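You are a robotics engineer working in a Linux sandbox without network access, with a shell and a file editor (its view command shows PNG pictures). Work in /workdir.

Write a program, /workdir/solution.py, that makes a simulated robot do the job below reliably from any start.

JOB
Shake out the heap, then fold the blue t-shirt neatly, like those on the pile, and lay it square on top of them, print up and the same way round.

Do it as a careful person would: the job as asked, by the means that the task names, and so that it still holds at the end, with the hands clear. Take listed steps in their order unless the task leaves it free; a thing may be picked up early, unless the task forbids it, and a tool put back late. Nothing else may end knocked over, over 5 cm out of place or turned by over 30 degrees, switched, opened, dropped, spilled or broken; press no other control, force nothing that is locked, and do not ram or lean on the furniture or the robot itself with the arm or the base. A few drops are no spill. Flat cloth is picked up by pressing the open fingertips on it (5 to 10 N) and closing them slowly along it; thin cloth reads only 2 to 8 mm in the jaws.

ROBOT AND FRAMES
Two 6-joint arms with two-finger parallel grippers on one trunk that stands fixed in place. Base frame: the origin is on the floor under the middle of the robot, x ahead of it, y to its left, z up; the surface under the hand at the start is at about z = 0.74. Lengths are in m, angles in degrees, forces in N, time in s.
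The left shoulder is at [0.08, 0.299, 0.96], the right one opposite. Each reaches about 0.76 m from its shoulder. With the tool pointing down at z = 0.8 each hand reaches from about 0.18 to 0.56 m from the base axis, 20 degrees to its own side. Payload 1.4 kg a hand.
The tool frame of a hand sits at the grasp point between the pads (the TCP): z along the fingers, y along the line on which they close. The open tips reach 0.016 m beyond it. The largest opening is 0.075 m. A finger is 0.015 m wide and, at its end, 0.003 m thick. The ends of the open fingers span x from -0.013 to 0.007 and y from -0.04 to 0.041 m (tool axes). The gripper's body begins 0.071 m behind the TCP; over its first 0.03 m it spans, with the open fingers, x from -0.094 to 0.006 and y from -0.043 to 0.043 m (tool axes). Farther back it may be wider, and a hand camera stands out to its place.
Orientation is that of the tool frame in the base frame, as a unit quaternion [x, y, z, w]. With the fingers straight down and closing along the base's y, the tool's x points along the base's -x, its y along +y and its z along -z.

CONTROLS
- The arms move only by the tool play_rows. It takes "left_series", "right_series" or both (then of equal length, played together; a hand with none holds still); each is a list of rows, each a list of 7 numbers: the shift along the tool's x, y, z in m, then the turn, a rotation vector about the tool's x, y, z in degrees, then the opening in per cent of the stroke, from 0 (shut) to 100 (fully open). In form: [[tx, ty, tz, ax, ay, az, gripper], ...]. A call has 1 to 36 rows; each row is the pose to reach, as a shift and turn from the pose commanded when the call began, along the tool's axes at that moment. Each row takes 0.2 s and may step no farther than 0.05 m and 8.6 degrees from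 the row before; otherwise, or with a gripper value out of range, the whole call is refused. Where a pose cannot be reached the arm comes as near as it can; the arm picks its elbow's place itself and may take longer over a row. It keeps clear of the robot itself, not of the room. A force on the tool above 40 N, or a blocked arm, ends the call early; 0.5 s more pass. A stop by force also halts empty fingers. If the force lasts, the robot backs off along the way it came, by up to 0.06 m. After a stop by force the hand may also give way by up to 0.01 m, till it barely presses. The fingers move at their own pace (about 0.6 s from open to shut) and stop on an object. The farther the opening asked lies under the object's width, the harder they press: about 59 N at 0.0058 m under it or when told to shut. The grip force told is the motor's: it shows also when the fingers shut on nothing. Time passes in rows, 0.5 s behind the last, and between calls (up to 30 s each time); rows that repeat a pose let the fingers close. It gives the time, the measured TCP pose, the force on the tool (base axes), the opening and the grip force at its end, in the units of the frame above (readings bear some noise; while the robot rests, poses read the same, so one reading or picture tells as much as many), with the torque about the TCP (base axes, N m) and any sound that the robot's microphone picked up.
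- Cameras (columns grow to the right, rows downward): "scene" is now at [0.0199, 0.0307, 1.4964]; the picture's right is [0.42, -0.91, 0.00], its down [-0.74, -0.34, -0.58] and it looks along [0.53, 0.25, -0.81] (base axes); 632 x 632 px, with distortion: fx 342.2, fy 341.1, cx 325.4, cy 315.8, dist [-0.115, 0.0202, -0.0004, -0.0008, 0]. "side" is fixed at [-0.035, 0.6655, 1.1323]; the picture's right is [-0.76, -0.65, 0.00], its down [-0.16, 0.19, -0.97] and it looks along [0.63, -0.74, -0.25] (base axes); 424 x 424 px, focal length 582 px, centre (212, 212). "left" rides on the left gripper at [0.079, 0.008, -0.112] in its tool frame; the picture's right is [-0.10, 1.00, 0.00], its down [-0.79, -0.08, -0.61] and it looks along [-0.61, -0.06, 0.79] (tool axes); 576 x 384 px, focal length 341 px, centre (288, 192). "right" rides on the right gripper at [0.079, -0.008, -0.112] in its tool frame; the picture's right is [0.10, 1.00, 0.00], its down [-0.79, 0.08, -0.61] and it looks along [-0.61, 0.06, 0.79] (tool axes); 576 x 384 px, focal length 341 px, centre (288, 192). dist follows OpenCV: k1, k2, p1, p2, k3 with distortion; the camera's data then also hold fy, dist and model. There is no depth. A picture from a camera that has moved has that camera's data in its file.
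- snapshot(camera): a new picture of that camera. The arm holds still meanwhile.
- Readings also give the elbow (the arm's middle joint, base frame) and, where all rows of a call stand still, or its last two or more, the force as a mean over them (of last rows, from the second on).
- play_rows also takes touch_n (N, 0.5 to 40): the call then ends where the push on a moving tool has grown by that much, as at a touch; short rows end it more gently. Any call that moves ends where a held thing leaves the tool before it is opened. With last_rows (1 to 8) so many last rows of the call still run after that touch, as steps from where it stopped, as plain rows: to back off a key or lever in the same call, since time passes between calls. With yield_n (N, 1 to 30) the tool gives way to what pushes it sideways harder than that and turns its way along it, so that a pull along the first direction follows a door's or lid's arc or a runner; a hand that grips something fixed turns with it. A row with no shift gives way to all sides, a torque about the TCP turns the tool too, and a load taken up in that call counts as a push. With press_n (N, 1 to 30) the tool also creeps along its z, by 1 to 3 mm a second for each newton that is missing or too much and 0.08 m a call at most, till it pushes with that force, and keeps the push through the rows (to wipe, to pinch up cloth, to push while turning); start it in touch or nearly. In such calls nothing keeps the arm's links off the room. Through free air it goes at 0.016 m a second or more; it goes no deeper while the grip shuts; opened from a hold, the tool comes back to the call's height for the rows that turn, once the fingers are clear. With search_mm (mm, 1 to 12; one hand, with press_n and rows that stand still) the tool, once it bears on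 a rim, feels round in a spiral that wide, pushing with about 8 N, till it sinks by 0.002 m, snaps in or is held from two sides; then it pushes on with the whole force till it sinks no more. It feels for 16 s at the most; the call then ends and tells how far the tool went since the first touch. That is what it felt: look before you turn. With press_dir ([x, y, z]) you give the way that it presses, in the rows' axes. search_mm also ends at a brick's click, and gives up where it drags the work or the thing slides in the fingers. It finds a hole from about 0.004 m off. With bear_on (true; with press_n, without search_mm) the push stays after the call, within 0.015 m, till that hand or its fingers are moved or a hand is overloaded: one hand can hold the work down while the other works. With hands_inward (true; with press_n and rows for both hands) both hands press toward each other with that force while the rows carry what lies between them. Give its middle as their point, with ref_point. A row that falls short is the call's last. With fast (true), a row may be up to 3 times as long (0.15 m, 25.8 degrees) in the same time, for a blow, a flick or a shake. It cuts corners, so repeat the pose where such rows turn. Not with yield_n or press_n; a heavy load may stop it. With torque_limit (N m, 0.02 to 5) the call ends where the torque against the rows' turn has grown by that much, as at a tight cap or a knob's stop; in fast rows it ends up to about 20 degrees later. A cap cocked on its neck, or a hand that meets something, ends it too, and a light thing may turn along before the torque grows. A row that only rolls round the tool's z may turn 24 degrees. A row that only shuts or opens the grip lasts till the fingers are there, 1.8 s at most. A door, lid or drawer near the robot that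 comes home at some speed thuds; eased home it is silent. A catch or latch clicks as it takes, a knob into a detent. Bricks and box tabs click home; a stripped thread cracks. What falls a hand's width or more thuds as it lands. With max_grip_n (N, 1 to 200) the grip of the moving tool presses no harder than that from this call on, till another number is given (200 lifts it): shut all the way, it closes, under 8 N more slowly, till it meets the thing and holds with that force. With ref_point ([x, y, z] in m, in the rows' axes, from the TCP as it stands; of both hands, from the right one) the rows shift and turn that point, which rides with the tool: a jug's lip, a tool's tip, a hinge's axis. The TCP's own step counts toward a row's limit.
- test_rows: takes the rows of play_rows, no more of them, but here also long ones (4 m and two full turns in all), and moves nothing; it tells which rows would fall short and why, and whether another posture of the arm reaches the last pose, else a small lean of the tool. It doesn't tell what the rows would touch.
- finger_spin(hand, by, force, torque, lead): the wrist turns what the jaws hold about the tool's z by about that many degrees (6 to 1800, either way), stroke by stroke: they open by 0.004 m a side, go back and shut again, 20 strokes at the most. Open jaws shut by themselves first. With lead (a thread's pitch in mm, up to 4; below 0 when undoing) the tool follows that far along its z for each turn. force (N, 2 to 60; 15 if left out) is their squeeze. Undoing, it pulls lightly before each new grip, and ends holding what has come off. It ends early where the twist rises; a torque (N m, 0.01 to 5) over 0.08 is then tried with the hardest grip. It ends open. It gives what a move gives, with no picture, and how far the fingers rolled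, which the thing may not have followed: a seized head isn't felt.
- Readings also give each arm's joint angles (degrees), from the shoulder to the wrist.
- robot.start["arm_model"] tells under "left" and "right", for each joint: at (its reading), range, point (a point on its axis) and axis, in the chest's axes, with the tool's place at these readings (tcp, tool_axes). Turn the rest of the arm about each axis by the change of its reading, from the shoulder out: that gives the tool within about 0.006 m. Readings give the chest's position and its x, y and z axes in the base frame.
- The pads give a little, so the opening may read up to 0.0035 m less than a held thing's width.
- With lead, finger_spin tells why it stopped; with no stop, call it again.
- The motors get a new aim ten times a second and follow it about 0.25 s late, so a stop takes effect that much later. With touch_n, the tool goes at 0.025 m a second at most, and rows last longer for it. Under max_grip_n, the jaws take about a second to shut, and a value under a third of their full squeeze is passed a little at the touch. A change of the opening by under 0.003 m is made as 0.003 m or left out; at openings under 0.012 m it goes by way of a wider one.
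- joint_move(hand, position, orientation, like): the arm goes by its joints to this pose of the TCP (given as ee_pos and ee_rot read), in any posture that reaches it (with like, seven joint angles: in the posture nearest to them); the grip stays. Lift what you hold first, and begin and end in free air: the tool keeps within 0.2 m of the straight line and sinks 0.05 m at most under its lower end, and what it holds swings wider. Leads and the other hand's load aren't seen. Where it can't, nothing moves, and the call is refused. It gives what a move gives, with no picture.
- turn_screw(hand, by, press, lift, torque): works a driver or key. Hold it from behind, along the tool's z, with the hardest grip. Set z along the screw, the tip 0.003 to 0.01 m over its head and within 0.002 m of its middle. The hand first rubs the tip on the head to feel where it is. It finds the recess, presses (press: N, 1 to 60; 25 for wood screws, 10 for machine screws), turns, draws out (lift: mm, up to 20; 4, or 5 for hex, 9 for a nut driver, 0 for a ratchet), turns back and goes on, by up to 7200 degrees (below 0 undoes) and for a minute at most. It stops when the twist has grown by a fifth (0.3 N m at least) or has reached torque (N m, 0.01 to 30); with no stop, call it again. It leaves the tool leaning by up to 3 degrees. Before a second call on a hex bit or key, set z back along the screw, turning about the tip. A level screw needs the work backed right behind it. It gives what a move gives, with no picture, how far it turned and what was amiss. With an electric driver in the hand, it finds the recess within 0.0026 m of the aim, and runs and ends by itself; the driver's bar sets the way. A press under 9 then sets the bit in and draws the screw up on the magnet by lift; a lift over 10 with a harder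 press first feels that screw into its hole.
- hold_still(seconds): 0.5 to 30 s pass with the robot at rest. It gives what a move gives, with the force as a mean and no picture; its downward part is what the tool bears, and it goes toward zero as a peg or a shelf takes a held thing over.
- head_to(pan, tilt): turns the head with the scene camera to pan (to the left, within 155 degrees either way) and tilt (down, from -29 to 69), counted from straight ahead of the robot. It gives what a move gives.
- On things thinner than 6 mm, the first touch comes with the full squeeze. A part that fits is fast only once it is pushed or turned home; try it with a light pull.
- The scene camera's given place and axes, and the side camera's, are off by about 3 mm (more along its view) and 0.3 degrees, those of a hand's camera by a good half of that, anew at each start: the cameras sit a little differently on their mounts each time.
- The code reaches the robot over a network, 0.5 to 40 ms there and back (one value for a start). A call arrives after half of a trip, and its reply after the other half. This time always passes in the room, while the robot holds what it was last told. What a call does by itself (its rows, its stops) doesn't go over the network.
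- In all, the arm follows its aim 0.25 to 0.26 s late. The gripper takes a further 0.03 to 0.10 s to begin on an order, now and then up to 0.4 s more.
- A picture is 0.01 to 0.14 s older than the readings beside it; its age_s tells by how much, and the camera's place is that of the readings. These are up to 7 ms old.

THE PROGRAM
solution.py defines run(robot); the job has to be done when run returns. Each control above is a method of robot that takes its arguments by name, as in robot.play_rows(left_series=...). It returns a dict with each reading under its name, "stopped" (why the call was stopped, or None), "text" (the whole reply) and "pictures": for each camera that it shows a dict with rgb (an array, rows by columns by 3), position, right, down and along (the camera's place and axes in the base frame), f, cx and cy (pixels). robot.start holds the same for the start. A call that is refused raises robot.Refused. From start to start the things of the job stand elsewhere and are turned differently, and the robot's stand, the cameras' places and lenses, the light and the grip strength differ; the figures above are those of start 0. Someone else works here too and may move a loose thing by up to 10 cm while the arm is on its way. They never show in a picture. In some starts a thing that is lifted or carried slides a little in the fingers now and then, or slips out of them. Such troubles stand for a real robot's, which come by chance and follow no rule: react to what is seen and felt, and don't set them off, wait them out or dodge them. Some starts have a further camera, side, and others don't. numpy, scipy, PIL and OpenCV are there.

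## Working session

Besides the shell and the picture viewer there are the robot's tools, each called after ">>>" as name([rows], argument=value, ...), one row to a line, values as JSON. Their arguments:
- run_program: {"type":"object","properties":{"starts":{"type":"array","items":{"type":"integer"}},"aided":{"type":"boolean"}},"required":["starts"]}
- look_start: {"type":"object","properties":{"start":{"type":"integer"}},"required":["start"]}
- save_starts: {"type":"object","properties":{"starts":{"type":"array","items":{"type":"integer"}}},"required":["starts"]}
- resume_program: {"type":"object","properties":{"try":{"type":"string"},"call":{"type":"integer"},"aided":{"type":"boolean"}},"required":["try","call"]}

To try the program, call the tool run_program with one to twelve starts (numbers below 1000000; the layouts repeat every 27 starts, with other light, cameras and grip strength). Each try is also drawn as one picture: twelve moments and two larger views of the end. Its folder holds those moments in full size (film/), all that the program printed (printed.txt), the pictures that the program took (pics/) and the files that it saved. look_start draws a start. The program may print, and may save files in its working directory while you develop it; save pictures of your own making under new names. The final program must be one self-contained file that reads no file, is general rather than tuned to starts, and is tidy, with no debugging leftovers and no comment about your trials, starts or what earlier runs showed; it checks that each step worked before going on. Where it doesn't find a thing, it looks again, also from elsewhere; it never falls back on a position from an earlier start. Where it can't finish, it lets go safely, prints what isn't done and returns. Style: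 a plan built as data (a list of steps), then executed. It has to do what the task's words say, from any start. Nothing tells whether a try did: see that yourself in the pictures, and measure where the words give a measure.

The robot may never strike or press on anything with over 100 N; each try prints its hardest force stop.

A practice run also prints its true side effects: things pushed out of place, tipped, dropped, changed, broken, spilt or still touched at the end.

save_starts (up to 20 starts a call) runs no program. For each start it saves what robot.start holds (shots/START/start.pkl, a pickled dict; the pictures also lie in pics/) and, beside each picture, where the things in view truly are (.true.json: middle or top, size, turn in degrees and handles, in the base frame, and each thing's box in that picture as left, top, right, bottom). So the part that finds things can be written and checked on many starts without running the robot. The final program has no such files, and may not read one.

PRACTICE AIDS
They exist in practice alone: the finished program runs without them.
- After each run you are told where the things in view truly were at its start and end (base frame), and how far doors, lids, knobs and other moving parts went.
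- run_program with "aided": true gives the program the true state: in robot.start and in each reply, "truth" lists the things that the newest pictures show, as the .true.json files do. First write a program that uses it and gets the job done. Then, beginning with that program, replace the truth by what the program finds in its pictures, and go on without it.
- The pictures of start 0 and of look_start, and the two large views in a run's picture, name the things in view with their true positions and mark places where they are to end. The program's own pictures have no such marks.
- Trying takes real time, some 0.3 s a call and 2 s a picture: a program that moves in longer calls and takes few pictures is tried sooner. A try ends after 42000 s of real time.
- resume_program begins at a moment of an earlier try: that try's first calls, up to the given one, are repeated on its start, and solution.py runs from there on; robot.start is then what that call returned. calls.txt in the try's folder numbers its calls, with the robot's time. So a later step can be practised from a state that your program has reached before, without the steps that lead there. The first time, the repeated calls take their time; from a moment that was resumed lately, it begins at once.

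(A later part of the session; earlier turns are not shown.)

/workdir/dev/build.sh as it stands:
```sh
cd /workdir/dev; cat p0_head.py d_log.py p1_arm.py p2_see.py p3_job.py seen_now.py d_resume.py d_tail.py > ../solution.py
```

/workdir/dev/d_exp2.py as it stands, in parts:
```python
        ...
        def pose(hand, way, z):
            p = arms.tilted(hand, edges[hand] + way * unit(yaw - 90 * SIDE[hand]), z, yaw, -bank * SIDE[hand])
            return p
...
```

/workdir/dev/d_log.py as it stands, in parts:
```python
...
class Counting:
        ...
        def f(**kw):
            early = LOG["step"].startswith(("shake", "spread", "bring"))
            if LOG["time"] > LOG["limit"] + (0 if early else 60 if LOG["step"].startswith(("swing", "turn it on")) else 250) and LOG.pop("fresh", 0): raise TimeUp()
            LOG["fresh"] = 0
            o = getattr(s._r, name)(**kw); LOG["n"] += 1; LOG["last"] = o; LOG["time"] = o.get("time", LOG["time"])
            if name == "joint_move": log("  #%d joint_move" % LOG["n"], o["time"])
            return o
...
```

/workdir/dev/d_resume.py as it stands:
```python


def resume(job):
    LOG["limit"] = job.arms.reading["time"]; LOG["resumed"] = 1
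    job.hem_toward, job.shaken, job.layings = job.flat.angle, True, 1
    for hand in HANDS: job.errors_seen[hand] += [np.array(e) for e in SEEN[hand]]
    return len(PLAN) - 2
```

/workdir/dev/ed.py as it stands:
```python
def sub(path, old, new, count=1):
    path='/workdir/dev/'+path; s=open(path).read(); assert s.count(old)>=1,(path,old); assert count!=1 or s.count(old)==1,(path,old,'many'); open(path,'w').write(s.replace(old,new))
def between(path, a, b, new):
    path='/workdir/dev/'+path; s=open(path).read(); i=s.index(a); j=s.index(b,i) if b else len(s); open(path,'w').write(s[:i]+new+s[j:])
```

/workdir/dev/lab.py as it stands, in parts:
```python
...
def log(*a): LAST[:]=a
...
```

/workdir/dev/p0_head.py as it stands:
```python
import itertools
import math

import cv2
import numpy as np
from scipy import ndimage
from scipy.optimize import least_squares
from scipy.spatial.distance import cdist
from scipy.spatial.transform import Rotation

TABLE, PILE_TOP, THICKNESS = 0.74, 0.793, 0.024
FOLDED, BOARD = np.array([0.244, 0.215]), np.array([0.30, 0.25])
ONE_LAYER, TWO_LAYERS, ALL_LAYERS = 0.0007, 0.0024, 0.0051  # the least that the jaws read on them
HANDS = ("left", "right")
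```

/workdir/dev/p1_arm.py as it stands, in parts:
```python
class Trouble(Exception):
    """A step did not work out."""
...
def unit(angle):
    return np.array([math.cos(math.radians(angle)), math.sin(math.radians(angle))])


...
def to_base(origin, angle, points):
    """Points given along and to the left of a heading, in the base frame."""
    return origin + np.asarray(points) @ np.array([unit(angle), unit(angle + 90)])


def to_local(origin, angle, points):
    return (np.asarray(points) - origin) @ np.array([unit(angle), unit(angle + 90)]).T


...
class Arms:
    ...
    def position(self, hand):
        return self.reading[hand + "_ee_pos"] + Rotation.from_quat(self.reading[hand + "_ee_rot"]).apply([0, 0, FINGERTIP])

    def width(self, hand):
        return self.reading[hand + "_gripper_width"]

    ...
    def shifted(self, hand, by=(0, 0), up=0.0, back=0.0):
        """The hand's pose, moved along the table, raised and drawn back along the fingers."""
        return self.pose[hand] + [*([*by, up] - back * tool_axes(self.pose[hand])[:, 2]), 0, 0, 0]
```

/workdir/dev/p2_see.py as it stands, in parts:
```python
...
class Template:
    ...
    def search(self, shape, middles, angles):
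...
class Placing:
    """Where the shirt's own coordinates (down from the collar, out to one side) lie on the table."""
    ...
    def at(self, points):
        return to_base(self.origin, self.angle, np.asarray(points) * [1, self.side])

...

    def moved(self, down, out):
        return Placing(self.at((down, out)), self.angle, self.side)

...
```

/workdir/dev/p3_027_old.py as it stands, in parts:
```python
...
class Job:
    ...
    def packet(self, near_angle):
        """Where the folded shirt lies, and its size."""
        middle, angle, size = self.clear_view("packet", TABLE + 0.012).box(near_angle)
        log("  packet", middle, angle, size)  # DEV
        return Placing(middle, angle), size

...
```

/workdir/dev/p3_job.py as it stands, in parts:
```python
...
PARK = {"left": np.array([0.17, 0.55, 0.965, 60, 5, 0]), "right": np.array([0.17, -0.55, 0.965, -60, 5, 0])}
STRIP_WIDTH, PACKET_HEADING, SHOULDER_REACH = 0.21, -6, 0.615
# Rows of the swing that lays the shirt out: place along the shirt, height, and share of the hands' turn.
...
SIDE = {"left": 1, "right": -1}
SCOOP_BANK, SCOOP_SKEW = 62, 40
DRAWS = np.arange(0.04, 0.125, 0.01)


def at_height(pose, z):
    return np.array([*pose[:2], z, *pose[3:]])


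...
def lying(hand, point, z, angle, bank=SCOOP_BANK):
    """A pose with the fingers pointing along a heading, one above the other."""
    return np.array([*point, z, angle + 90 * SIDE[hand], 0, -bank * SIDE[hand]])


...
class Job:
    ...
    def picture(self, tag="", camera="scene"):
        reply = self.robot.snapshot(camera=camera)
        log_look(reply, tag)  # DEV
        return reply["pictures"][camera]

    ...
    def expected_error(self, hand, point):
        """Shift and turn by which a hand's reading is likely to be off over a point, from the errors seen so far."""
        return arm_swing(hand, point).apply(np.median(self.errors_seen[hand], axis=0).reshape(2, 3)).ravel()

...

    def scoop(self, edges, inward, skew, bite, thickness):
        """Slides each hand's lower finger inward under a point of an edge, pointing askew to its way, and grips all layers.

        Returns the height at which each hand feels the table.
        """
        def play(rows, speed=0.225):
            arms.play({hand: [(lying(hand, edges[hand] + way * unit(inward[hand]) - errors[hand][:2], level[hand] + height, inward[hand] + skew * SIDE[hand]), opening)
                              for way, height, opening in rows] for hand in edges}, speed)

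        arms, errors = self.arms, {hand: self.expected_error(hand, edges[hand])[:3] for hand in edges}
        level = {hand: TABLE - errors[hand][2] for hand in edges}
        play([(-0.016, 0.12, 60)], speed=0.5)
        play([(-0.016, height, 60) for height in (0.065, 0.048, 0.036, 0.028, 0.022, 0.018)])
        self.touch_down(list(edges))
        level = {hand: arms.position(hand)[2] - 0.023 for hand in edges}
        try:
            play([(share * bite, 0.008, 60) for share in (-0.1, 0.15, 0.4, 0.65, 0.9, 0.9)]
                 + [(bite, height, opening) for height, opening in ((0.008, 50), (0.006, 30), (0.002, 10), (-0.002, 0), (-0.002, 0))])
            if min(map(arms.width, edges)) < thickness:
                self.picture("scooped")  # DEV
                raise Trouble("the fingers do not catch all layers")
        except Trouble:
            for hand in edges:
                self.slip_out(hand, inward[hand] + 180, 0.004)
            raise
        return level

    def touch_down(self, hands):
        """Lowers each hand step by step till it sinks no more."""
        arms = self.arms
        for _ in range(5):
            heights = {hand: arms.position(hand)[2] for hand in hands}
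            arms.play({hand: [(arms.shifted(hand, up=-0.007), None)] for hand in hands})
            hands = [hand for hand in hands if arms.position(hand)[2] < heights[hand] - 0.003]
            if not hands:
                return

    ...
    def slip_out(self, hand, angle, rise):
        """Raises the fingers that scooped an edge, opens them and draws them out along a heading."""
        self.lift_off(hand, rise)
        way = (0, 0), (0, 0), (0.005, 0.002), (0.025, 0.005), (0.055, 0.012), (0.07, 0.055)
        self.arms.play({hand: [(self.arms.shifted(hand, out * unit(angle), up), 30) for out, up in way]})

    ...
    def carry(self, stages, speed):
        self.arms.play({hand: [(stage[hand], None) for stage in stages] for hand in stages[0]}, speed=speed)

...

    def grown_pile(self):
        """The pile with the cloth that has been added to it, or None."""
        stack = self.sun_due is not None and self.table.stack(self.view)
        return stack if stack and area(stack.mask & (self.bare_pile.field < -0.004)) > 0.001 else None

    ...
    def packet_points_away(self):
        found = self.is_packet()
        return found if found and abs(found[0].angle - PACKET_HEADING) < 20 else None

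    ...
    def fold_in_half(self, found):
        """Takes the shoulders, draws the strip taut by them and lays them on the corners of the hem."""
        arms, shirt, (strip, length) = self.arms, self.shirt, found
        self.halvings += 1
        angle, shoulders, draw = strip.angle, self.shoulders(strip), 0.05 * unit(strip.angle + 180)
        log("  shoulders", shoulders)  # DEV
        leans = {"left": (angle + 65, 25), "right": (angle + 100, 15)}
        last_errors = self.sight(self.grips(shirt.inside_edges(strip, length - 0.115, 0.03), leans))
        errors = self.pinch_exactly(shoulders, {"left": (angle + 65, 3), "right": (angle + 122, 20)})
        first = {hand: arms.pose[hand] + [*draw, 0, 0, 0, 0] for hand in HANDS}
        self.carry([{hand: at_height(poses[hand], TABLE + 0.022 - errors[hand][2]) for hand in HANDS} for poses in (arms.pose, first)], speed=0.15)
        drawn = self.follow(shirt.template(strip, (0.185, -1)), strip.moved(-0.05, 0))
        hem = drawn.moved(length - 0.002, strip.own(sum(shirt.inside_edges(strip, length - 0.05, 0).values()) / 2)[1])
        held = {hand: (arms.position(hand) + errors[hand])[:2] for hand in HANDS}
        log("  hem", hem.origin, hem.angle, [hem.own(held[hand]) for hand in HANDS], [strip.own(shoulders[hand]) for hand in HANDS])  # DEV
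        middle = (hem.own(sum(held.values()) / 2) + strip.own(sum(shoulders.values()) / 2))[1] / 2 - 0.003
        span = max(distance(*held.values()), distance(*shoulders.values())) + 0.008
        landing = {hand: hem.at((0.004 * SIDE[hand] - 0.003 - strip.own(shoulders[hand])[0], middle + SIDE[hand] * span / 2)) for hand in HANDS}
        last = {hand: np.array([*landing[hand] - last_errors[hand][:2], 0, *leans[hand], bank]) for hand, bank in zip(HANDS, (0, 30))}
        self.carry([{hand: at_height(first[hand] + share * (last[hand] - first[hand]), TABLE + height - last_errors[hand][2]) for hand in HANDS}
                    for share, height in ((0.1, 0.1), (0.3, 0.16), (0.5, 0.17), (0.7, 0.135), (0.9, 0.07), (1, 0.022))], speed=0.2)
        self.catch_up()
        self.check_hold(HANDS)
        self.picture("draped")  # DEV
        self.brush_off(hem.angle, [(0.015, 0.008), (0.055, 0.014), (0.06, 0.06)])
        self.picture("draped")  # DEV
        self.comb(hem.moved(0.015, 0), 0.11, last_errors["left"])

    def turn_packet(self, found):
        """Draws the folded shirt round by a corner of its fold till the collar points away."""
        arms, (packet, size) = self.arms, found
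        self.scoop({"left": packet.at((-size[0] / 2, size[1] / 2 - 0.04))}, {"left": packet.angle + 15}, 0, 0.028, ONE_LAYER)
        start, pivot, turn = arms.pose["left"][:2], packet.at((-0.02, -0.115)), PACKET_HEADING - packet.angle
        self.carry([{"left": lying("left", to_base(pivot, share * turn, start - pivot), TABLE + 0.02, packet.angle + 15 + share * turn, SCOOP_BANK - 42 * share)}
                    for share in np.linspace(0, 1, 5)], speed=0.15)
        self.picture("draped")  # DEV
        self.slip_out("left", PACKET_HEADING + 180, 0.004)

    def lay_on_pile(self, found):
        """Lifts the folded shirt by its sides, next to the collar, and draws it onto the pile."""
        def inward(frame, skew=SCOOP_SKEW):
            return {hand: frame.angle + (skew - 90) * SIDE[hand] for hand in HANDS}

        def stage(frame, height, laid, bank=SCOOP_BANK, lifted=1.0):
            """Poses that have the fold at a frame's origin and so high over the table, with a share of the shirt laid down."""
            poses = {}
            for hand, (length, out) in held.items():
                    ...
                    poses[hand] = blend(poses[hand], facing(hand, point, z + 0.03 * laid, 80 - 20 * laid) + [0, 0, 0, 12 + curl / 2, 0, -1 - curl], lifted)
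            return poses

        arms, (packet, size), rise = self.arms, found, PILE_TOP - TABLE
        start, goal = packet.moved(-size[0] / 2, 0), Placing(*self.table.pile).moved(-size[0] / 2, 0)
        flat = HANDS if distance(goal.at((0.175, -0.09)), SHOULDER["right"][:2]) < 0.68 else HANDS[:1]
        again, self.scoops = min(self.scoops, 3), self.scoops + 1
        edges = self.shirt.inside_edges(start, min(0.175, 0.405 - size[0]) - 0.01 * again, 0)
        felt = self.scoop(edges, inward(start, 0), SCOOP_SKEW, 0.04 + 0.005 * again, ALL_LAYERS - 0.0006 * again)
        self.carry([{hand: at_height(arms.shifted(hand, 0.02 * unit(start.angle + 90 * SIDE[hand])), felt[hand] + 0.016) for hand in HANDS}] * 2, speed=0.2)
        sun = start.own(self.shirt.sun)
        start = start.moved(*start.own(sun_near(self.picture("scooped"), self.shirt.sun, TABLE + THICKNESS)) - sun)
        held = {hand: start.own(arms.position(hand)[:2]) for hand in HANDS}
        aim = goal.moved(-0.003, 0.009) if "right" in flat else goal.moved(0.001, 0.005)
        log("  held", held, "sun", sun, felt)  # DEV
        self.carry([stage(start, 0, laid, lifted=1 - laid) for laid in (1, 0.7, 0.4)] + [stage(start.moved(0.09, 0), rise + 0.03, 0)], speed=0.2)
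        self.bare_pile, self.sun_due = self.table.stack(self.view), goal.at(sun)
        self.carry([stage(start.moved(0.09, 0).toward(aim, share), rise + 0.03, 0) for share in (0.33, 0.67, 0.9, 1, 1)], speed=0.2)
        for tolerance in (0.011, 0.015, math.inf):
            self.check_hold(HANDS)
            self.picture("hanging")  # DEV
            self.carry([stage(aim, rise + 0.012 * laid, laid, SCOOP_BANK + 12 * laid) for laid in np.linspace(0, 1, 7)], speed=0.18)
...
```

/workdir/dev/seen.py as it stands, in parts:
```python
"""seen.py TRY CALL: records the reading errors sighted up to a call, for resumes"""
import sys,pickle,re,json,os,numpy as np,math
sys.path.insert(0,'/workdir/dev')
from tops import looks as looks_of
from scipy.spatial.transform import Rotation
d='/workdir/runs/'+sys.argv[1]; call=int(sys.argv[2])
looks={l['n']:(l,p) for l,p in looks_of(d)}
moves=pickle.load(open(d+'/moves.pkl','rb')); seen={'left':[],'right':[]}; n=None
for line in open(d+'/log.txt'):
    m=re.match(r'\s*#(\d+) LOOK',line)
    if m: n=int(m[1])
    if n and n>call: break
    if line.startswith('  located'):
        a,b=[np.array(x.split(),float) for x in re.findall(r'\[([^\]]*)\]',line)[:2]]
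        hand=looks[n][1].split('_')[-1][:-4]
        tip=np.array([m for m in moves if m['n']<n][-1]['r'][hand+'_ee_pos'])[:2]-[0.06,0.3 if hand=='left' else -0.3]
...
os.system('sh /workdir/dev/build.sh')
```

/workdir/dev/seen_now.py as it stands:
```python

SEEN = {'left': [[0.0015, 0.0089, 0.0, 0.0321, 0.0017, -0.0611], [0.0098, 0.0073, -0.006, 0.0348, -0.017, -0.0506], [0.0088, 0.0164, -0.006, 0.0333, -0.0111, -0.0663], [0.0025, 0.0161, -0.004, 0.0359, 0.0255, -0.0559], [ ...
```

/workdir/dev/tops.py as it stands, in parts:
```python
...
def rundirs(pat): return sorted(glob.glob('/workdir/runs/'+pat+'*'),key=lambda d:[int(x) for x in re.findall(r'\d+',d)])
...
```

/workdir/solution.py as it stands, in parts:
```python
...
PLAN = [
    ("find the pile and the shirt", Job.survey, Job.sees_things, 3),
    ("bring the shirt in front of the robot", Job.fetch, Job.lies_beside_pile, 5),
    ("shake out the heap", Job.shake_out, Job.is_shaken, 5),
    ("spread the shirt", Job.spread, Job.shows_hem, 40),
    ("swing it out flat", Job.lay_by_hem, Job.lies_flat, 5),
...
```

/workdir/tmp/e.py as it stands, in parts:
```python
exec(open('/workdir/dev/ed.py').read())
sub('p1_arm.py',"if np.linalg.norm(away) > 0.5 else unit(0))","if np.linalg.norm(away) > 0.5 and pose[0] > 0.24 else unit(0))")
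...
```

View /workdir/tmp/a.jpg

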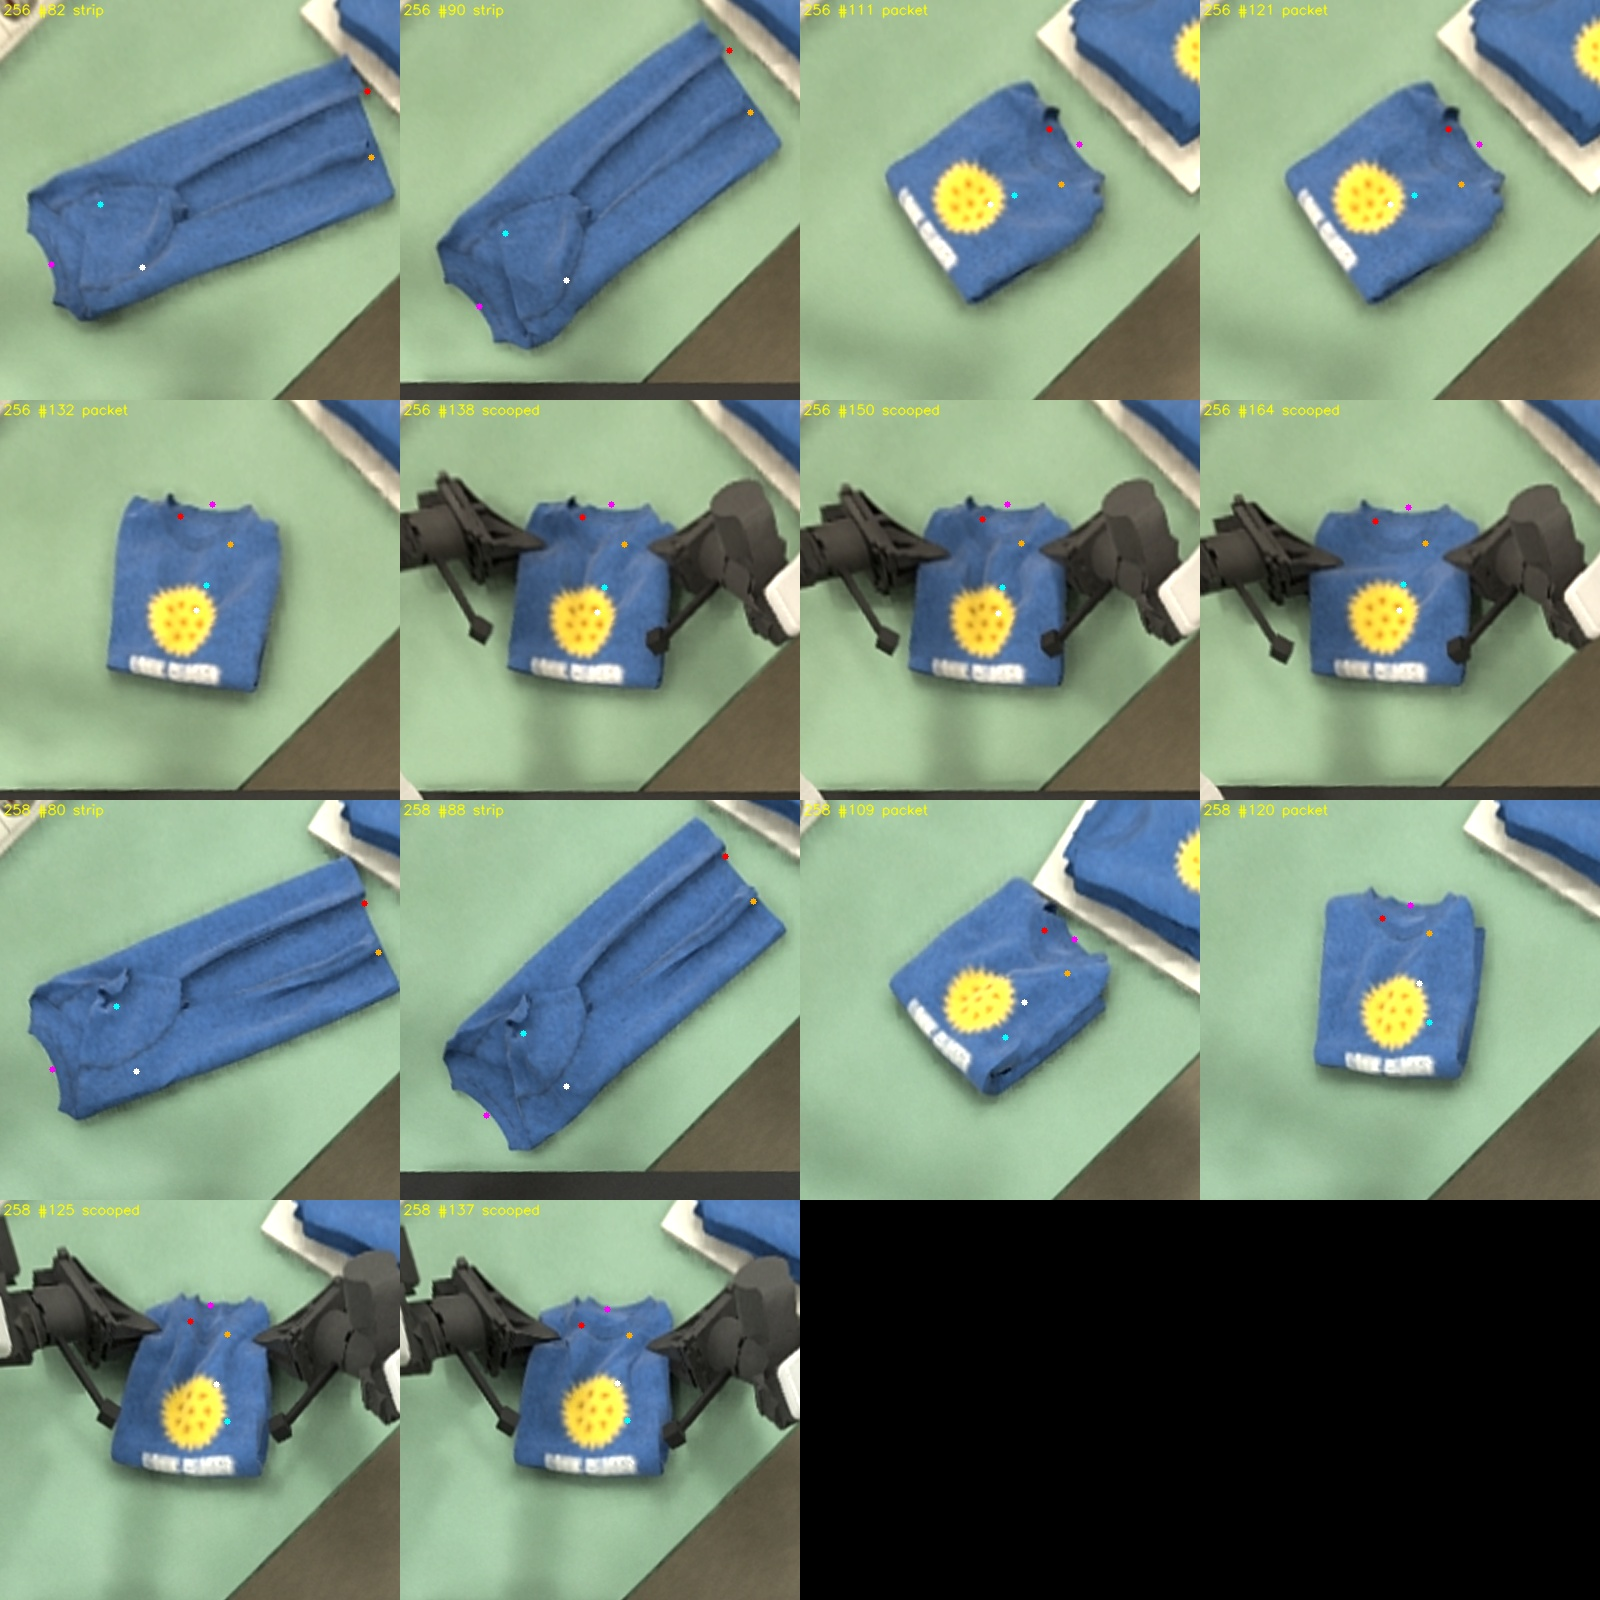

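```bash
cd /workdir && cp dev/p3_job.py dev/p3_047_old.py && cat > tmp/e1.py <<'EOF'
exec(open('/workdir/dev/ed.py').read())
between('p3_job.py','    def scoop(self','    def touch_down','''    def scoop(self, edges, inward, skew, bite, thickness):
        """Slides each hand's lower finger inward under a point of an edge, pointing askew to its way, and grips all layers.

        A hand that catches too little goes farther in. Returns for each hand the height at which it feels the table, and how far in it went.
        """
        def play(rows, speed=0.225):
            arms.play({hand: [(lying(hand, edges[hand] + way * unit(inward[hand]) - errors[hand][:2], level[hand] + height, inward[hand] + skew * SIDE[hand]), opening)
                              for way, height, opening in rows] for hand in hands}, speed)

        arms, errors = self.arms, {hand: self.expected_error(hand, edges[hand])[:3] for hand in edges}
        hands, level, bites = list(edges), {hand: TABLE - errors[hand][2] for hand in edges}, {}
        play([(-0.016, 0.12, 60)], speed=0.5)
        play([(-0.016, height, 60) for height in (0.065, 0.048, 0.036, 0.028, 0.022, 0.018)])
        self.touch_down(hands)
        level = {hand: arms.position(hand)[2] - 0.023 for hand in edges}
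        way_in = [(share * bite, 0.008, 60) for share in (-0.1, 0.15, 0.4, 0.65, 0.9, 0.9)]
        try:
            for depth in (bite, bite + 0.012, bite + 0.024):
                play(way_in + [(depth, height, opening) for height, opening in SCOOP_CLOSING])
                bites.update(dict.fromkeys(hands, depth))
                hands = [hand for hand in hands if arms.width(hand) < thickness]
                if not hands:
                    return level, bites
                self.picture("scooped")  # DEV
                way_in = [(depth, height, opening) for height, opening in SCOOP_CLOSING[-3::-1]] + [(depth + more, 0.008, 60) for more in (0.004, 0.01, 0.01)]
            raise Trouble("the fingers do not catch all layers")
        except Trouble:
            for hand in edges:
                self.slip_out(hand, inward[hand] + 180, 0.004)
            raise

''')
sub('p3_job.py','SCOOP_BANK, SCOOP_SKEW = 62, 40\n','''SCOOP_BANK, SCOOP_SKEW = 62, 40
# Rows that shut a scooping hand while its lower finger stays on the table: height and opening.
SCOOP_CLOSING = [(0.008, 50), (0.007, 40), (0.006, 30), (0.004, 20), (0.002, 10), (-0.002, 0), (-0.002, 0)]
''')
sub('p3_job.py','''[1] / 2 - 0.003
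''','''[1] / 2 - 0.01
''')
between('p3_job.py','    def turn_packet(self','    def lay_on_pile','''    def turn_packet(self, found):
        """Draws the folded shirt round by a corner of its fold till the collar points away, and on till there is room beside it."""
        arms, (packet, size) = self.arms, found
        self.scoop({"left": packet.at((-size[0] / 2, size[1] / 2 - 0.04))}, {"left": packet.angle + 15}, 0, 0.028, ONE_LAYER)
        start, pivot, turn = arms.pose["left"][:2], packet.at((-0.02, -0.115)), PACKET_HEADING - packet.angle
        poses = [lying("left", to_base(pivot, share * turn, start - pivot), TABLE + 0.02, packet.angle + 15 + share * turn, SCOOP_BANK - 42 * share)
                 for share in np.linspace(0, 1, 5)]
        way = self.way_to_room(Placing(to_base(pivot, turn, packet.origin - pivot), PACKET_HEADING))
        log("  turned", to_base(pivot, turn, packet.origin - pivot), "way", way)  # DEV
        self.carry([{"left": pose} for pose in poses + [poses[-1] + [*way * unit(PACKET_HEADING + DRAG_HEADING), 0, 0, 0, 0]]], speed=0.15)
        self.picture("draped")  # DEV
        self.slip_out("left", PACKET_HEADING + 180, 0.004)

''')
sub('p3_job.py','''    def grown_pile(self):''','''    def way_to_room(self, packet):
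        """How far the folded shirt should be drawn by its corner for the right hand to fit between it and the pile."""
        for way in np.arange(0, 0.085, 0.01):
            drawn = packet.moved(*way * unit(DRAG_HEADING))
            room = np.linalg.norm((np.abs(to_local(*self.table.pile, drawn.at((0.07, -0.26)))) - FOLDED / 2).clip(0))
            if room > 0.025 or drawn.origin[0] < 0.415:
                break
        return way

    def grown_pile(self):''')
sub('p3_job.py','STRIP_WIDTH, PACKET_HEADING, SHOULDER_REACH = 0.21, -6, 0.615','STRIP_WIDTH, SHOULDER_REACH, PACKET_HEADING, DRAG_HEADING = 0.21, 0.615, -6, 150')
sub('p3_job.py','''abs(found[0].angle - PACKET_HEADING) < 20 else None''','''abs(found[0].angle - PACKET_HEADING) < 20 and self.way_to_room(found[0]) < 0.045 else None''')
sub('p3_job.py','''        felt = self.scoop(edges, inward(start, 0), SCOOP_SKEW, 0.04 + 0.005 * again, ALL_LAYERS - 0.0006 * again)
        self.carry([{hand: at_height(arms.shifted(hand, 0.02 * unit(start.angle + 90 * SIDE[hand])), felt[hand] + 0.016) for hand in HANDS}] * 2, speed=0.2)
''','''        felt, bites = self.scoop(edges, inward(start, 0), SCOOP_SKEW, 0.042, ALL_LAYERS - 0.0005 * again)
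        self.carry([{hand: at_height(arms.shifted(hand, (0.8 * bites[hand] - 0.012) * unit(start.angle + 90 * SIDE[hand])), felt[hand] + 0.016)
                     for hand in HANDS}] * 2, speed=0.2)
''')
sub('p0_head.py','0.0024, 0.0051','0.0024, 0.0058')
sub('p3_job.py','''aim = goal.moved(-0.003, 0.009) if "right" in flat else goal.moved(0.001, 0.005)''','''aim = goal.moved(-0.003, 0.013, -3.5) if "right" in flat else goal.moved(0.001, 0.003, 3)''')
sub('p2_see.py','''    def moved(self, down, out):
        return Placing(self.at((down, out)), self.angle, self.side)''','''    def moved(self, down, out, turn=0):
        return Placing(self.at((down, out)), self.angle + turn, self.side)''')
EOF
python3 tmp/e1.py && sh dev/build.sh && cat > dev/room.py <<'EOF'
exec(open('/workdir/dev/lab.py').read())
num=lambda s:[float(x) for x in re.findall(r'-?\d+\.?\d*(?:e-?\d+)?',s)]
def room(pile,f):
    q=np.abs(to_local(*pile,f.at((0.07,-0.26))))-FOLDED/2
    return 1000*(np.linalg.norm(q.clip(0))+min(0,q.max()))
for run in sys.argv[1:]:
  for d in rundirs(run):
    step=''; out=''
    for line in open(d+'/log.txt'):
        if line.startswith('  pile'): v=num(line); pile=(np.array(v[:2]),v[2])
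        if line.startswith('  packet'): v=num(line); packet=Placing(v[:2],v[2])
        if line.startswith('  turned'): out+=' way %.0f'%(1000*num(line)[2])
        if line.startswith('STEP'):
            if 'turn it round' in step: out+=' got %s %.0f room %.0f'%(packet.origin,packet.angle,room(pile,packet))
            if 'turn it round' in line:
                pivot=packet.at((-0.02,-0.115)); t=Placing(to_base(pivot,-6-packet.angle,packet.origin-pivot),-6)
                out+='\n%s L%2d from %.0f pred %s room %.0f'%(d[-3:],int(d.split('start')[-1])%27,packet.angle,t.origin,room(pile,t))
            step=line
        if 'STOP=' in line and 'pile' in step: out+=' STOP'+re.search(r'row (\d+) \((.)',line).expand(r'\1\2')
    print(out,end='')
EOF
python3 dev/room.py 040 042 047
```

```text
192 L 3 from -79 pred [0.419 0.096] room 2 got [0.451 0.078] -13 room -18
194 L 5 from -70 pred [0.455 0.122] room 27 got [0.487 0.103] -18 room 5 STOP4r
197 L 8 from -56 pred [0.449 0.16 ] room 58 got [0.475 0.147] -16 room 80 STOP7l STOP7l
200 L11 from -70 pred [0.447 0.118] room 29 got [0.476 0.101] -14 room 9
204 L15 from -51 pred [0.466 0.117] room 80 got [0.487 0.107] -14 room 90
210 L21 from -73 pred [0.466 0.122] room 9 got [0.496 0.105] -18 room -1 STOP7l
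214 L25 from -55 pred [0.433 0.141] room 85 got [0.455 0.124] -18 room 114 STOP5r
215 L26 from -68 pred [0.454 0.123] room 22 got [0.455 0.124] -9 room 24
220 L 4 from -84 pred [0.438 0.126] room 72 got [0.456 0.128] -6 room 74
224 L 8 from -64 pred [0.44 0.19] room 69 got [0.442 0.187] -8 room 76
226 L10 from -76 pred [0.454 0.111] room 39 got [0.453 0.104] -11 room 28
231 L15 from -56 pred [0.448 0.163] room 122 got [0.449 0.161] -1 room 103
238 L22 from -70 pred [0.432 0.115] room 50 got [0.436 0.109] -7 room 44
239 L23 from -52 pred [0.474 0.15 ] room 62 got [0.467 0.14 ] -9 room 87
241 L25 from -63 pred [0.427 0.167] room 98 got [0.426 0.159] -11 room 114
243 L 0 from -75 pred [0.444 0.123] room 48 got [0.443 0.122] -14 room 46
245 L 2 from -72 pred [0.435 0.1  ] room 56 got [0.433 0.097] -9 room 44
246 L 3 from -87 pred [0.452 0.136] room 37 got [0.445 0.134] -7 room 36
248 L 5 from -71 pred [0.452 0.127] room 29 got [0.461 0.121] -9 room 21 STOP3r
251 L 8 from -55 pred [0.413 0.13 ] room 105 got [0.412 0.118] -4 room 99
252 L 9 from -79 pred [0.446 0.133] room 57 got [0.453 0.128] -12 room 46
254 L11 from -72 pred [0.445 0.126] room 32 got [0.45 0.12] -6 room 25
256 L13 from -56 pred [0.438 0.169] room 89 got [0.512 0.106] -56 room 225
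256 L13 from -56 pred [0.437 0.171] room 90 got [0.444 0.168] -9 room 92
258 L15 from -50 pred [0.497 0.131] room 70 got [0.494 0.125] -5 room 67
260 L17 from -66 pred [0.453 0.119] room 30 got [0.454 0.11 ] -9 room 22
263 L20 from -62 pred [0.479 0.081] room 6 got [0.485 0.068] -14 room -11 STOP6r STOP5r STOP4r STOP4r STOP3r
263 L20 from -79 pred [0.444 0.103] room 27 got [0.444 0.096] -18 room 15
268 L25 from -38 pred [0.483 0.106] room 23 got [0.478 0.103] -10 room 44 STOP8l
```

```bash
cd /workdir && python3 - <<'EOF'
exec(open('/workdir/dev/ed.py').read())
sub('p3_job.py','if room > 0.025 or','if room > 0.04 or')
EOF
grep -n "LOOK packet\|STEP" runs/047_start263/log.txt | cut -c1-60 | head -24; python3 dev/seen.py 047_start258 120; timeout 500 python3 dev/mock2.py 0,15 | tail -20
```

```text
1:STEP find the pile and the shirt t 0.0
14:STEP shake out the heap t 3.5
32:STEP spread the shirt t 25.4
79:STEP spread the shirt t 68.2
109:STEP spread the shirt t 89.5
158:STEP spread the shirt t 130.6
191:STEP swing it out flat t 152.1
224:STEP swing it out flat t 174.5
261:STEP fold its far side in t 192.3
294:STEP fold its near side in t 209.7
333:STEP draw it closer t 230.6
352:STEP fold it in half t 241.1
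400:  #148 LOOK packet {'centre': [0.546, 0.006, 0.753], 'to
403:STEP turn it round t 266.0
425:  #160 LOOK packet {'centre': [0.472, 0.065, 0.753], 'to
427:STEP lay it on the pile t 282.8
473:STEP lay it on the pile t 300.9
526:STEP lay it on the pile t 319.2
576:STEP lay it on the pile t 336.8
626:STEP lay it on the pile t 354.9
676:STEP spread the shirt t 372.4
703:STEP spread the shirt t 389.6
761:STEP spread the shirt t 422.4
797:STEP spread the shirt t 438.9
{'left': array([ 0.004,  0.003, -0.   ,  0.048,  0.006, -0.053]), 'right': array([-0.002, -0.006, -0.009,  0.018,  0.032,  0.004])}
survey ok 2s cpu0.5 d0 a6 g35 | far ok 15s cpu0.3 d0 a30 g35 | near ok 15s cpu0.2 d0 a18 g35 | closer ok 9s cpu0.1 d0 a3 g35 | half ok 23s cpu0.3 d0 a22 g34 | turn ok 19s cpu0.1 d0 a8 g35 | pile ok 35s cpu0.3 d0 a8 g35 | LAYOUT 0 flat [0.46 0.38] -88.0 down [0.5  0.35] -76.0 strip [0.41 0.33] -76.0 pile [ 0.49 -0.3 ] 4
survey ok 2s cpu0.4 d0 a0 g35 | far ok 18s cpu0.6 d18 a60 g35 | near ok 16s cpu0.4 d0 a53 g35 | closer ok 9s cpu0.1 d0 a12 g35 | half ok 23s cpu0.3 d0 a30 g35 | turn ok 19s cpu0.1 d15 a18 g35 | pile ok 69s cpu0.7 d15 a25 g35 | LAYOUT 15 flat [0.36 0.46] -72.0 down [0.44 0.43] -70.0 strip [0.36 0.37] -70.0 pile [ 0.74 -0.15] 58
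```

>>> resume_program(try="047_start258", call=120, aided=true)

```text
start 258: the program ran to its end; ended at 260 s after 47 calls; force stops 0; side effects: none; picture: runs/048_start258/film.png
truly, at the start (base frame, m): blue t-shirt middle [0.383, 0.284, 0.777], its own corners (two of the hem, then the upper outer ends) [[0.423, 0.341, 0.742], [0.412, 0.288, 0.742], [0.312, 0.199, 0.741], [0.348, 0.339, 0.745]], the middle of its top edge [0.355, 0.265, 0.797], 17% lying open
truly, at the end (base frame, m): blue t-shirt middle [0.728, -0.169, 0.807], its own corners (two of the hem, then the upper outer ends) [[0.738, -0.058, 0.804], [0.808, -0.101, 0.803], [0.759, -0.215, 0.81], [0.724, -0.173, 0.802]], the middle of its top edge [0.78, -0.059, 0.795], 28% lying open
```

```bash
cd /workdir && cat > dev/widths.sh <<'EOF'
for r in "$@"; do for d in /workdir/runs/${r}_*; do echo -n "${d##*start}: "; awk '/STEP lay it on the pile/{p=1; printf " | "} /STEP/{if($0 !~ /on the pile/) p=0} p && /^      l .* w=/{sub(/.*w=/,""); if ($0+0<15 && $0+0>0 && $0!=l) printf "l%s ", $0; l=$0} p && /^      r .* w=/{sub(/.*w=/,""); if ($0+0<15 && $0+0>0 && $0!=r) printf "r%s ", $0; r=$0} p&&/LOOK scooped/{printf "; "} p&&/LOOK hanging/{printf "H "}' $d/log.txt; echo; done; done
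EOF
sh dev/widths.sh 048; python3 dev/judge.py 048; S=400 C=4 python3 dev/all.py 048 "scooped,hanging,placed held,final,inspect:hand" 258
```

```text
258:  | l7.6 r7.4 ; r7.2 l7.4 r7.0 H l7.2 
048_start258
   placed held corners [[-126, -97], [-122, 87], [74, -58], [84, 95]] neck [94 -2] hem [[76, 35], [70, -36]] high 80 mean 23
   placed held corners [[-121, -113], [-122, 87], [84, -119], [84, 95]] neck [94 -2] hem [[76, 35], [76, -44]] high 46 mean 14
   placed held corners [[-122, -114], [-123, 86], [85, -119], [84, 105]] neck [96  1] hem [[76, 36], [76, -45]] high 45 mean 14
   final corners [[-125, -115], [-124, 85], [85, -119], [83, 104]] neck [97  0] hem [[76, 36], [75, -46]] high 40 mean 14
```

View /workdir/tmp/a.jpg

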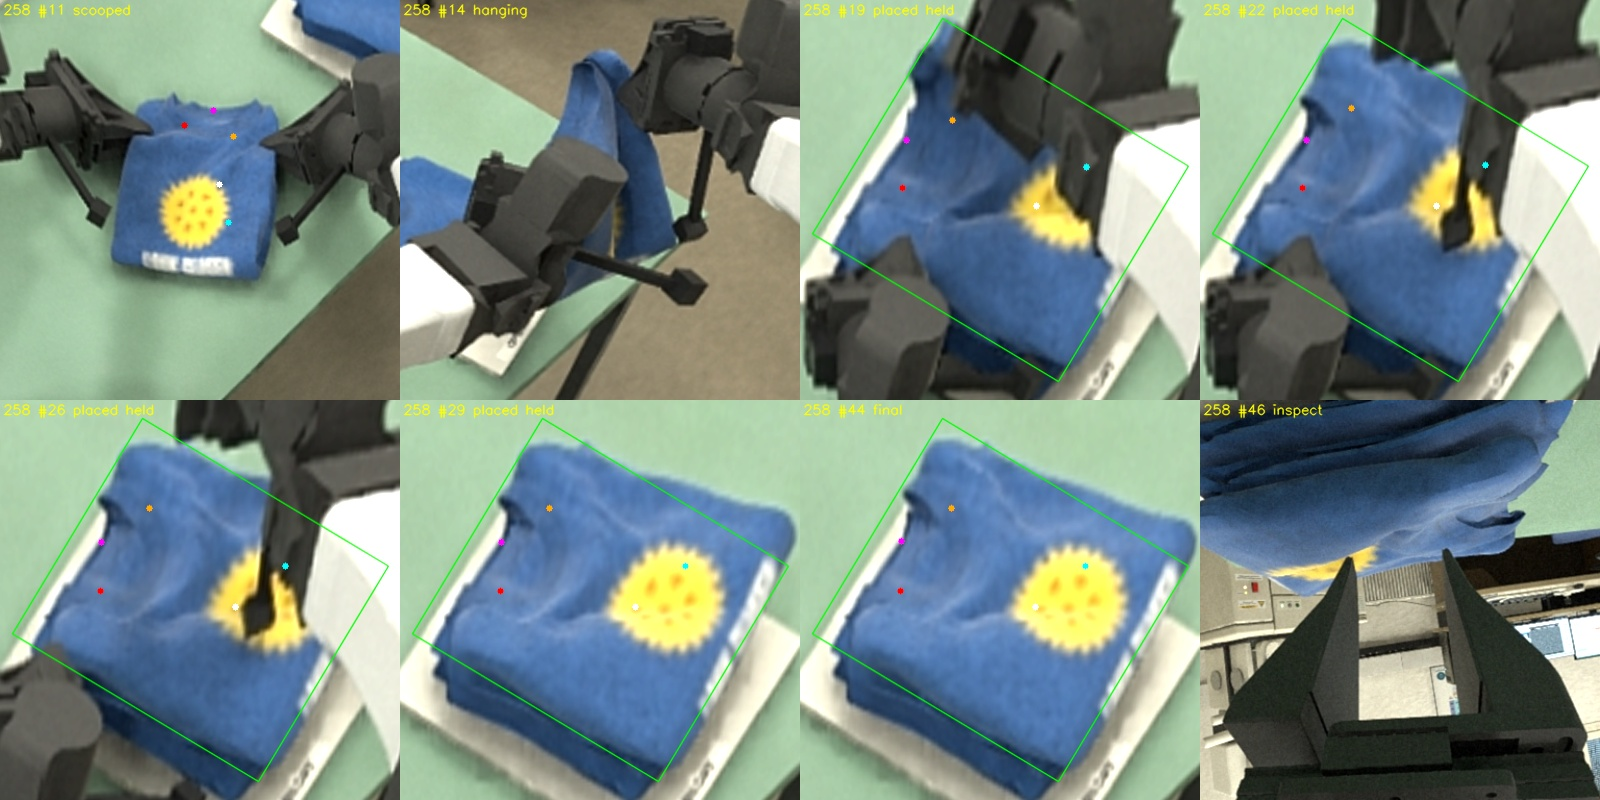

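```bash
cd /workdir && sed -i 's/SCOOP_SKEW, 0.042, ALL/SCOOP_SKEW, 0.034, ALL/' solution.py && grep -c "SCOOP_SKEW, 0.034" solution.py
```

```text
1
```

>>> resume_program(try="047_start258", call=120, aided=true)

```text
start 258: the program ran to its end; ended at 263 s after 48 calls; force stops 0; side effects: none; picture: runs/049_start258/film.png
truly, at the start (base frame, m): blue t-shirt middle [0.383, 0.284, 0.777], its own corners (two of the hem, then the upper outer ends) [[0.423, 0.341, 0.742], [0.412, 0.288, 0.742], [0.312, 0.199, 0.741], [0.348, 0.339, 0.745]], the middle of its top edge [0.355, 0.265, 0.797], 17% lying open
truly, at the end (base frame, m): blue t-shirt middle [0.729, -0.168, 0.806], its own corners (two of the hem, then the upper outer ends) [[0.735, -0.051, 0.803], [0.805, -0.096, 0.802], [0.753, -0.213, 0.811], [0.734, -0.16, 0.798]], the middle of its top edge [0.781, -0.056, 0.795], 29% lying open
```

```bash
cd /workdir && sh dev/widths.sh 049; python3 dev/judge.py 049; grep "off\|stack" runs/049*/log.txt; S=400 C=4 python3 dev/all.py 049 "scooped,final,inspect:hand" 258
```

```text
258:  | l6.8 r6.8 ; l6.4 r6.6 H r6.4 
049_start258
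   placed held corners [[-111, -98], [-127, 85], [112, -26], [81, 106]] neck [96  7] hem [[80, 44], [75, -33]] high 78 mean 22
   placed held corners [[-114, -115], [-126, 85], [89, -112], [81, 106]] neck [99  9] hem [[80, 44], [78, -40]] high 48 mean 14
   placed held corners [[-114, -117], [-128, 84], [89, -112], [83, 110]] neck [100  10] hem [[80, 45], [78, -40]] high 48 mean 14
   final corners [[-121, -119], [-128, 84], [88, -113], [80, 109]] neck [100   1] hem [[81, 43], [78, -41]] high 37 mean 13
  off [-4.  3.]
  stack overhang 0.016 sun 0.0058 added 0.0080 [-0.017 -0.017]
```

View /workdir/tmp/a.jpg

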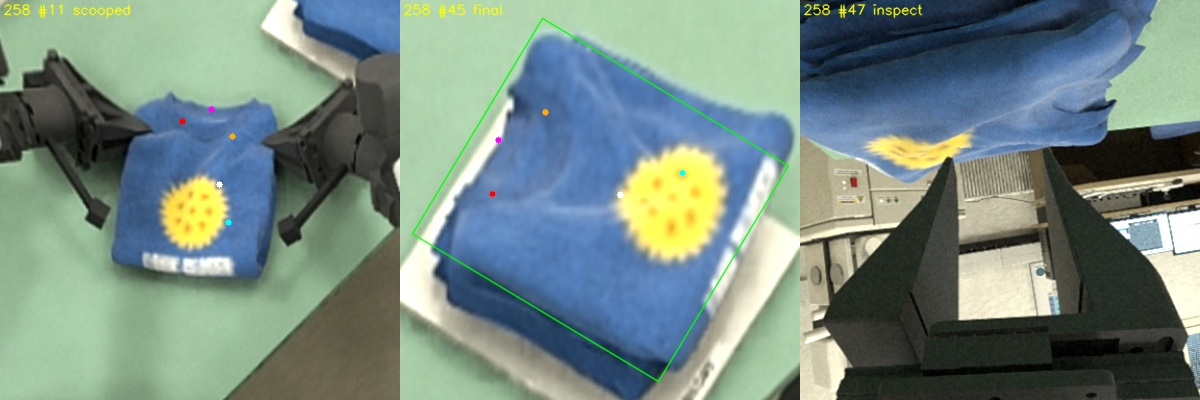

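```bash
cd /workdir && for r in 047_start258 048_start258 049_start258 047_start256; do echo $r; awk '/STEP lay it on the pile/{p++} p==1{print} p==1&&/LOOK scooped/{exit}' runs/$r/log.txt | grep -v "^      r\|TEXT" | cut -c1-110 | grep "^      l"; done
```

```text
047_start258
      l [0.559 0.24  0.86 ] y35 t0 b-62 err=[-7  5  0] F=[-7 -2  1] w=43.6
      l [0.559 0.24  0.758] y35 t0 b-62 err=[-2  4 13] F=[-8  0  7] w=43.6
      l [0.559 0.24  0.751] y35 t0 b-62 err=[-1  4 20] F=[-10   2  10] w=43.6
      l [0.554 0.184 0.746] y35 t0 b-62 err=[ 5  1 14] F=[-3  0  5] w=4.4
048_start258
      l [0.559 0.239 0.86 ] y35 t0 b-62 err=[-12  10  -7] F=[-3 -2  0] w=45.6
      l [0.559 0.239 0.758] y35 t0 b-62 err=[-2  3 14] F=[-8  1  7] w=45.4
      l [0.559 0.239 0.751] y35 t0 b-62 err=[-1  4 21] F=[-8  2  9] w=45.2
      l [0.554 0.182 0.747] y35 t0 b-62 err=[ 2  2 15] F=[-6  0  7] w=7.6
      l [0.556 0.203 0.765] y35 t0 b-62 err=[-3 -6 -3] F=[-2 -2 -1] w=7.6
049_start258
      l [0.559 0.24  0.86 ] y35 t0 b-62 err=[-11   6  -4] F=[-7 -2  1] w=45.6
      l [0.559 0.24  0.758] y35 t0 b-62 err=[-2  3 14] F=[-9  1  8] w=45.2
      l [0.559 0.24  0.751] y35 t0 b-62 err=[-1  4 21] F=[-8  2  9] w=45.2
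      l [0.554 0.19  0.747] y35 t0 b-62 err=[ 4  2 14] F=[-5  0  6] w=6.8
      l [0.556 0.205 0.765] y35 t0 b-62 err=[-1 -5 -3] F=[ 0 -2 -2] w=6.8
047_start256
      l [0.522 0.279 0.86 ] y31 t0 b-62 err=[-7  1  4] F=[-6 -4  1] w=43.5
      l [0.522 0.279 0.758] y31 t0 b-62 err=[-2  2  4] F=[-4 -2  4] w=43.5
      l [0.522 0.279 0.751] y31 t0 b-62 err=[-3  1  3] F=[-7 -3  3] w=43.5
      l [0.522 0.279 0.744] y31 t0 b-62 err=[-1  2  7] F=[-6 -2  6] w=43.2
      l [0.514 0.223 0.726] y31 t0 b-62 err=[ 5  1 14] F=[-2  1  6] w=4.2
```

```bash
cd /workdir && python3 - <<'EOF'
exec(open('/workdir/dev/ed.py').read())
sub('d_resume.py','    return len(PLAN) - 2','    job.arms.opening = dict.fromkeys(HANDS, 50.0)\n    return len(PLAN) - 2')
EOF
python3 dev/seen.py 047_start256 132; grep -c "SCOOP_SKEW, 0.042" solution.py
```

```text
{'left': array([ 0.   ,  0.006, -0.   , -0.045, -0.001,  0.065]), 'right': array([ 0.001, -0.002, -0.009, -0.02 ,  0.028,  0.018])}
1
```

>>> resume_program(try="047_start256", call=132, aided=true)

```text
start 256: the program ran to its end; ended at 281 s after 50 calls; force stops 1, the hardest at 40 N; side effects: none; picture: runs/050_start256/film.png
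truly, at the start (base frame, m): blue t-shirt middle [0.383, 0.284, 0.777], its own corners (two of the hem, then the upper outer ends) [[0.423, 0.341, 0.742], [0.412, 0.288, 0.742], [0.312, 0.199, 0.741], [0.348, 0.339, 0.745]], the middle of its top edge [0.355, 0.265, 0.797], 17% lying open
truly, at the end (base frame, m): blue t-shirt middle [0.716, -0.14, 0.807], its own corners (two of the hem, then the upper outer ends) [[0.759, -0.033, 0.806], [0.795, -0.109, 0.802], [0.727, -0.141, 0.798], [0.685, -0.147, 0.802]], the middle of its top edge [0.802, -0.049, 0.794], 29% lying open
```

```bash
cd /workdir && sh dev/widths.sh 050; python3 dev/judge.py 050; grep "off\|stack" runs/050*/log.txt; S=400 C=4 python3 dev/all.py 050 "scooped,final,inspect:hand" 256
```

```text
256:  | l5.4 r7.4 ; l6.1 ; r7.0 H 
050_start256
   placed held corners [[-117, -84], [-101, 110], [114, -20], [118, 97]] neck [112  -3] hem [[102, 43], [64, -27]] high 99 mean 26
   placed held corners [[-114, -93], [-99, 110], [88, -108], [118, 97]] neck [120   3] hem [[103, 43], [72, -37]] high 42 mean 15
   placed held corners [[-113, -94], [-100, 112], [89, -106], [114, 103]] neck [120   5] hem [[103, 46], [73, -35]] high 42 mean 15
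   final corners [[-118, -93], [-99, 111], [115, -86], [114, 99]] neck [120  -1] hem [[102, 41], [72, -37]] high 39 mean 14
  off [ 2. 11.]
  stack overhang 0.021 sun 0.0047 added 0.0100 [0.003 0.003]
```

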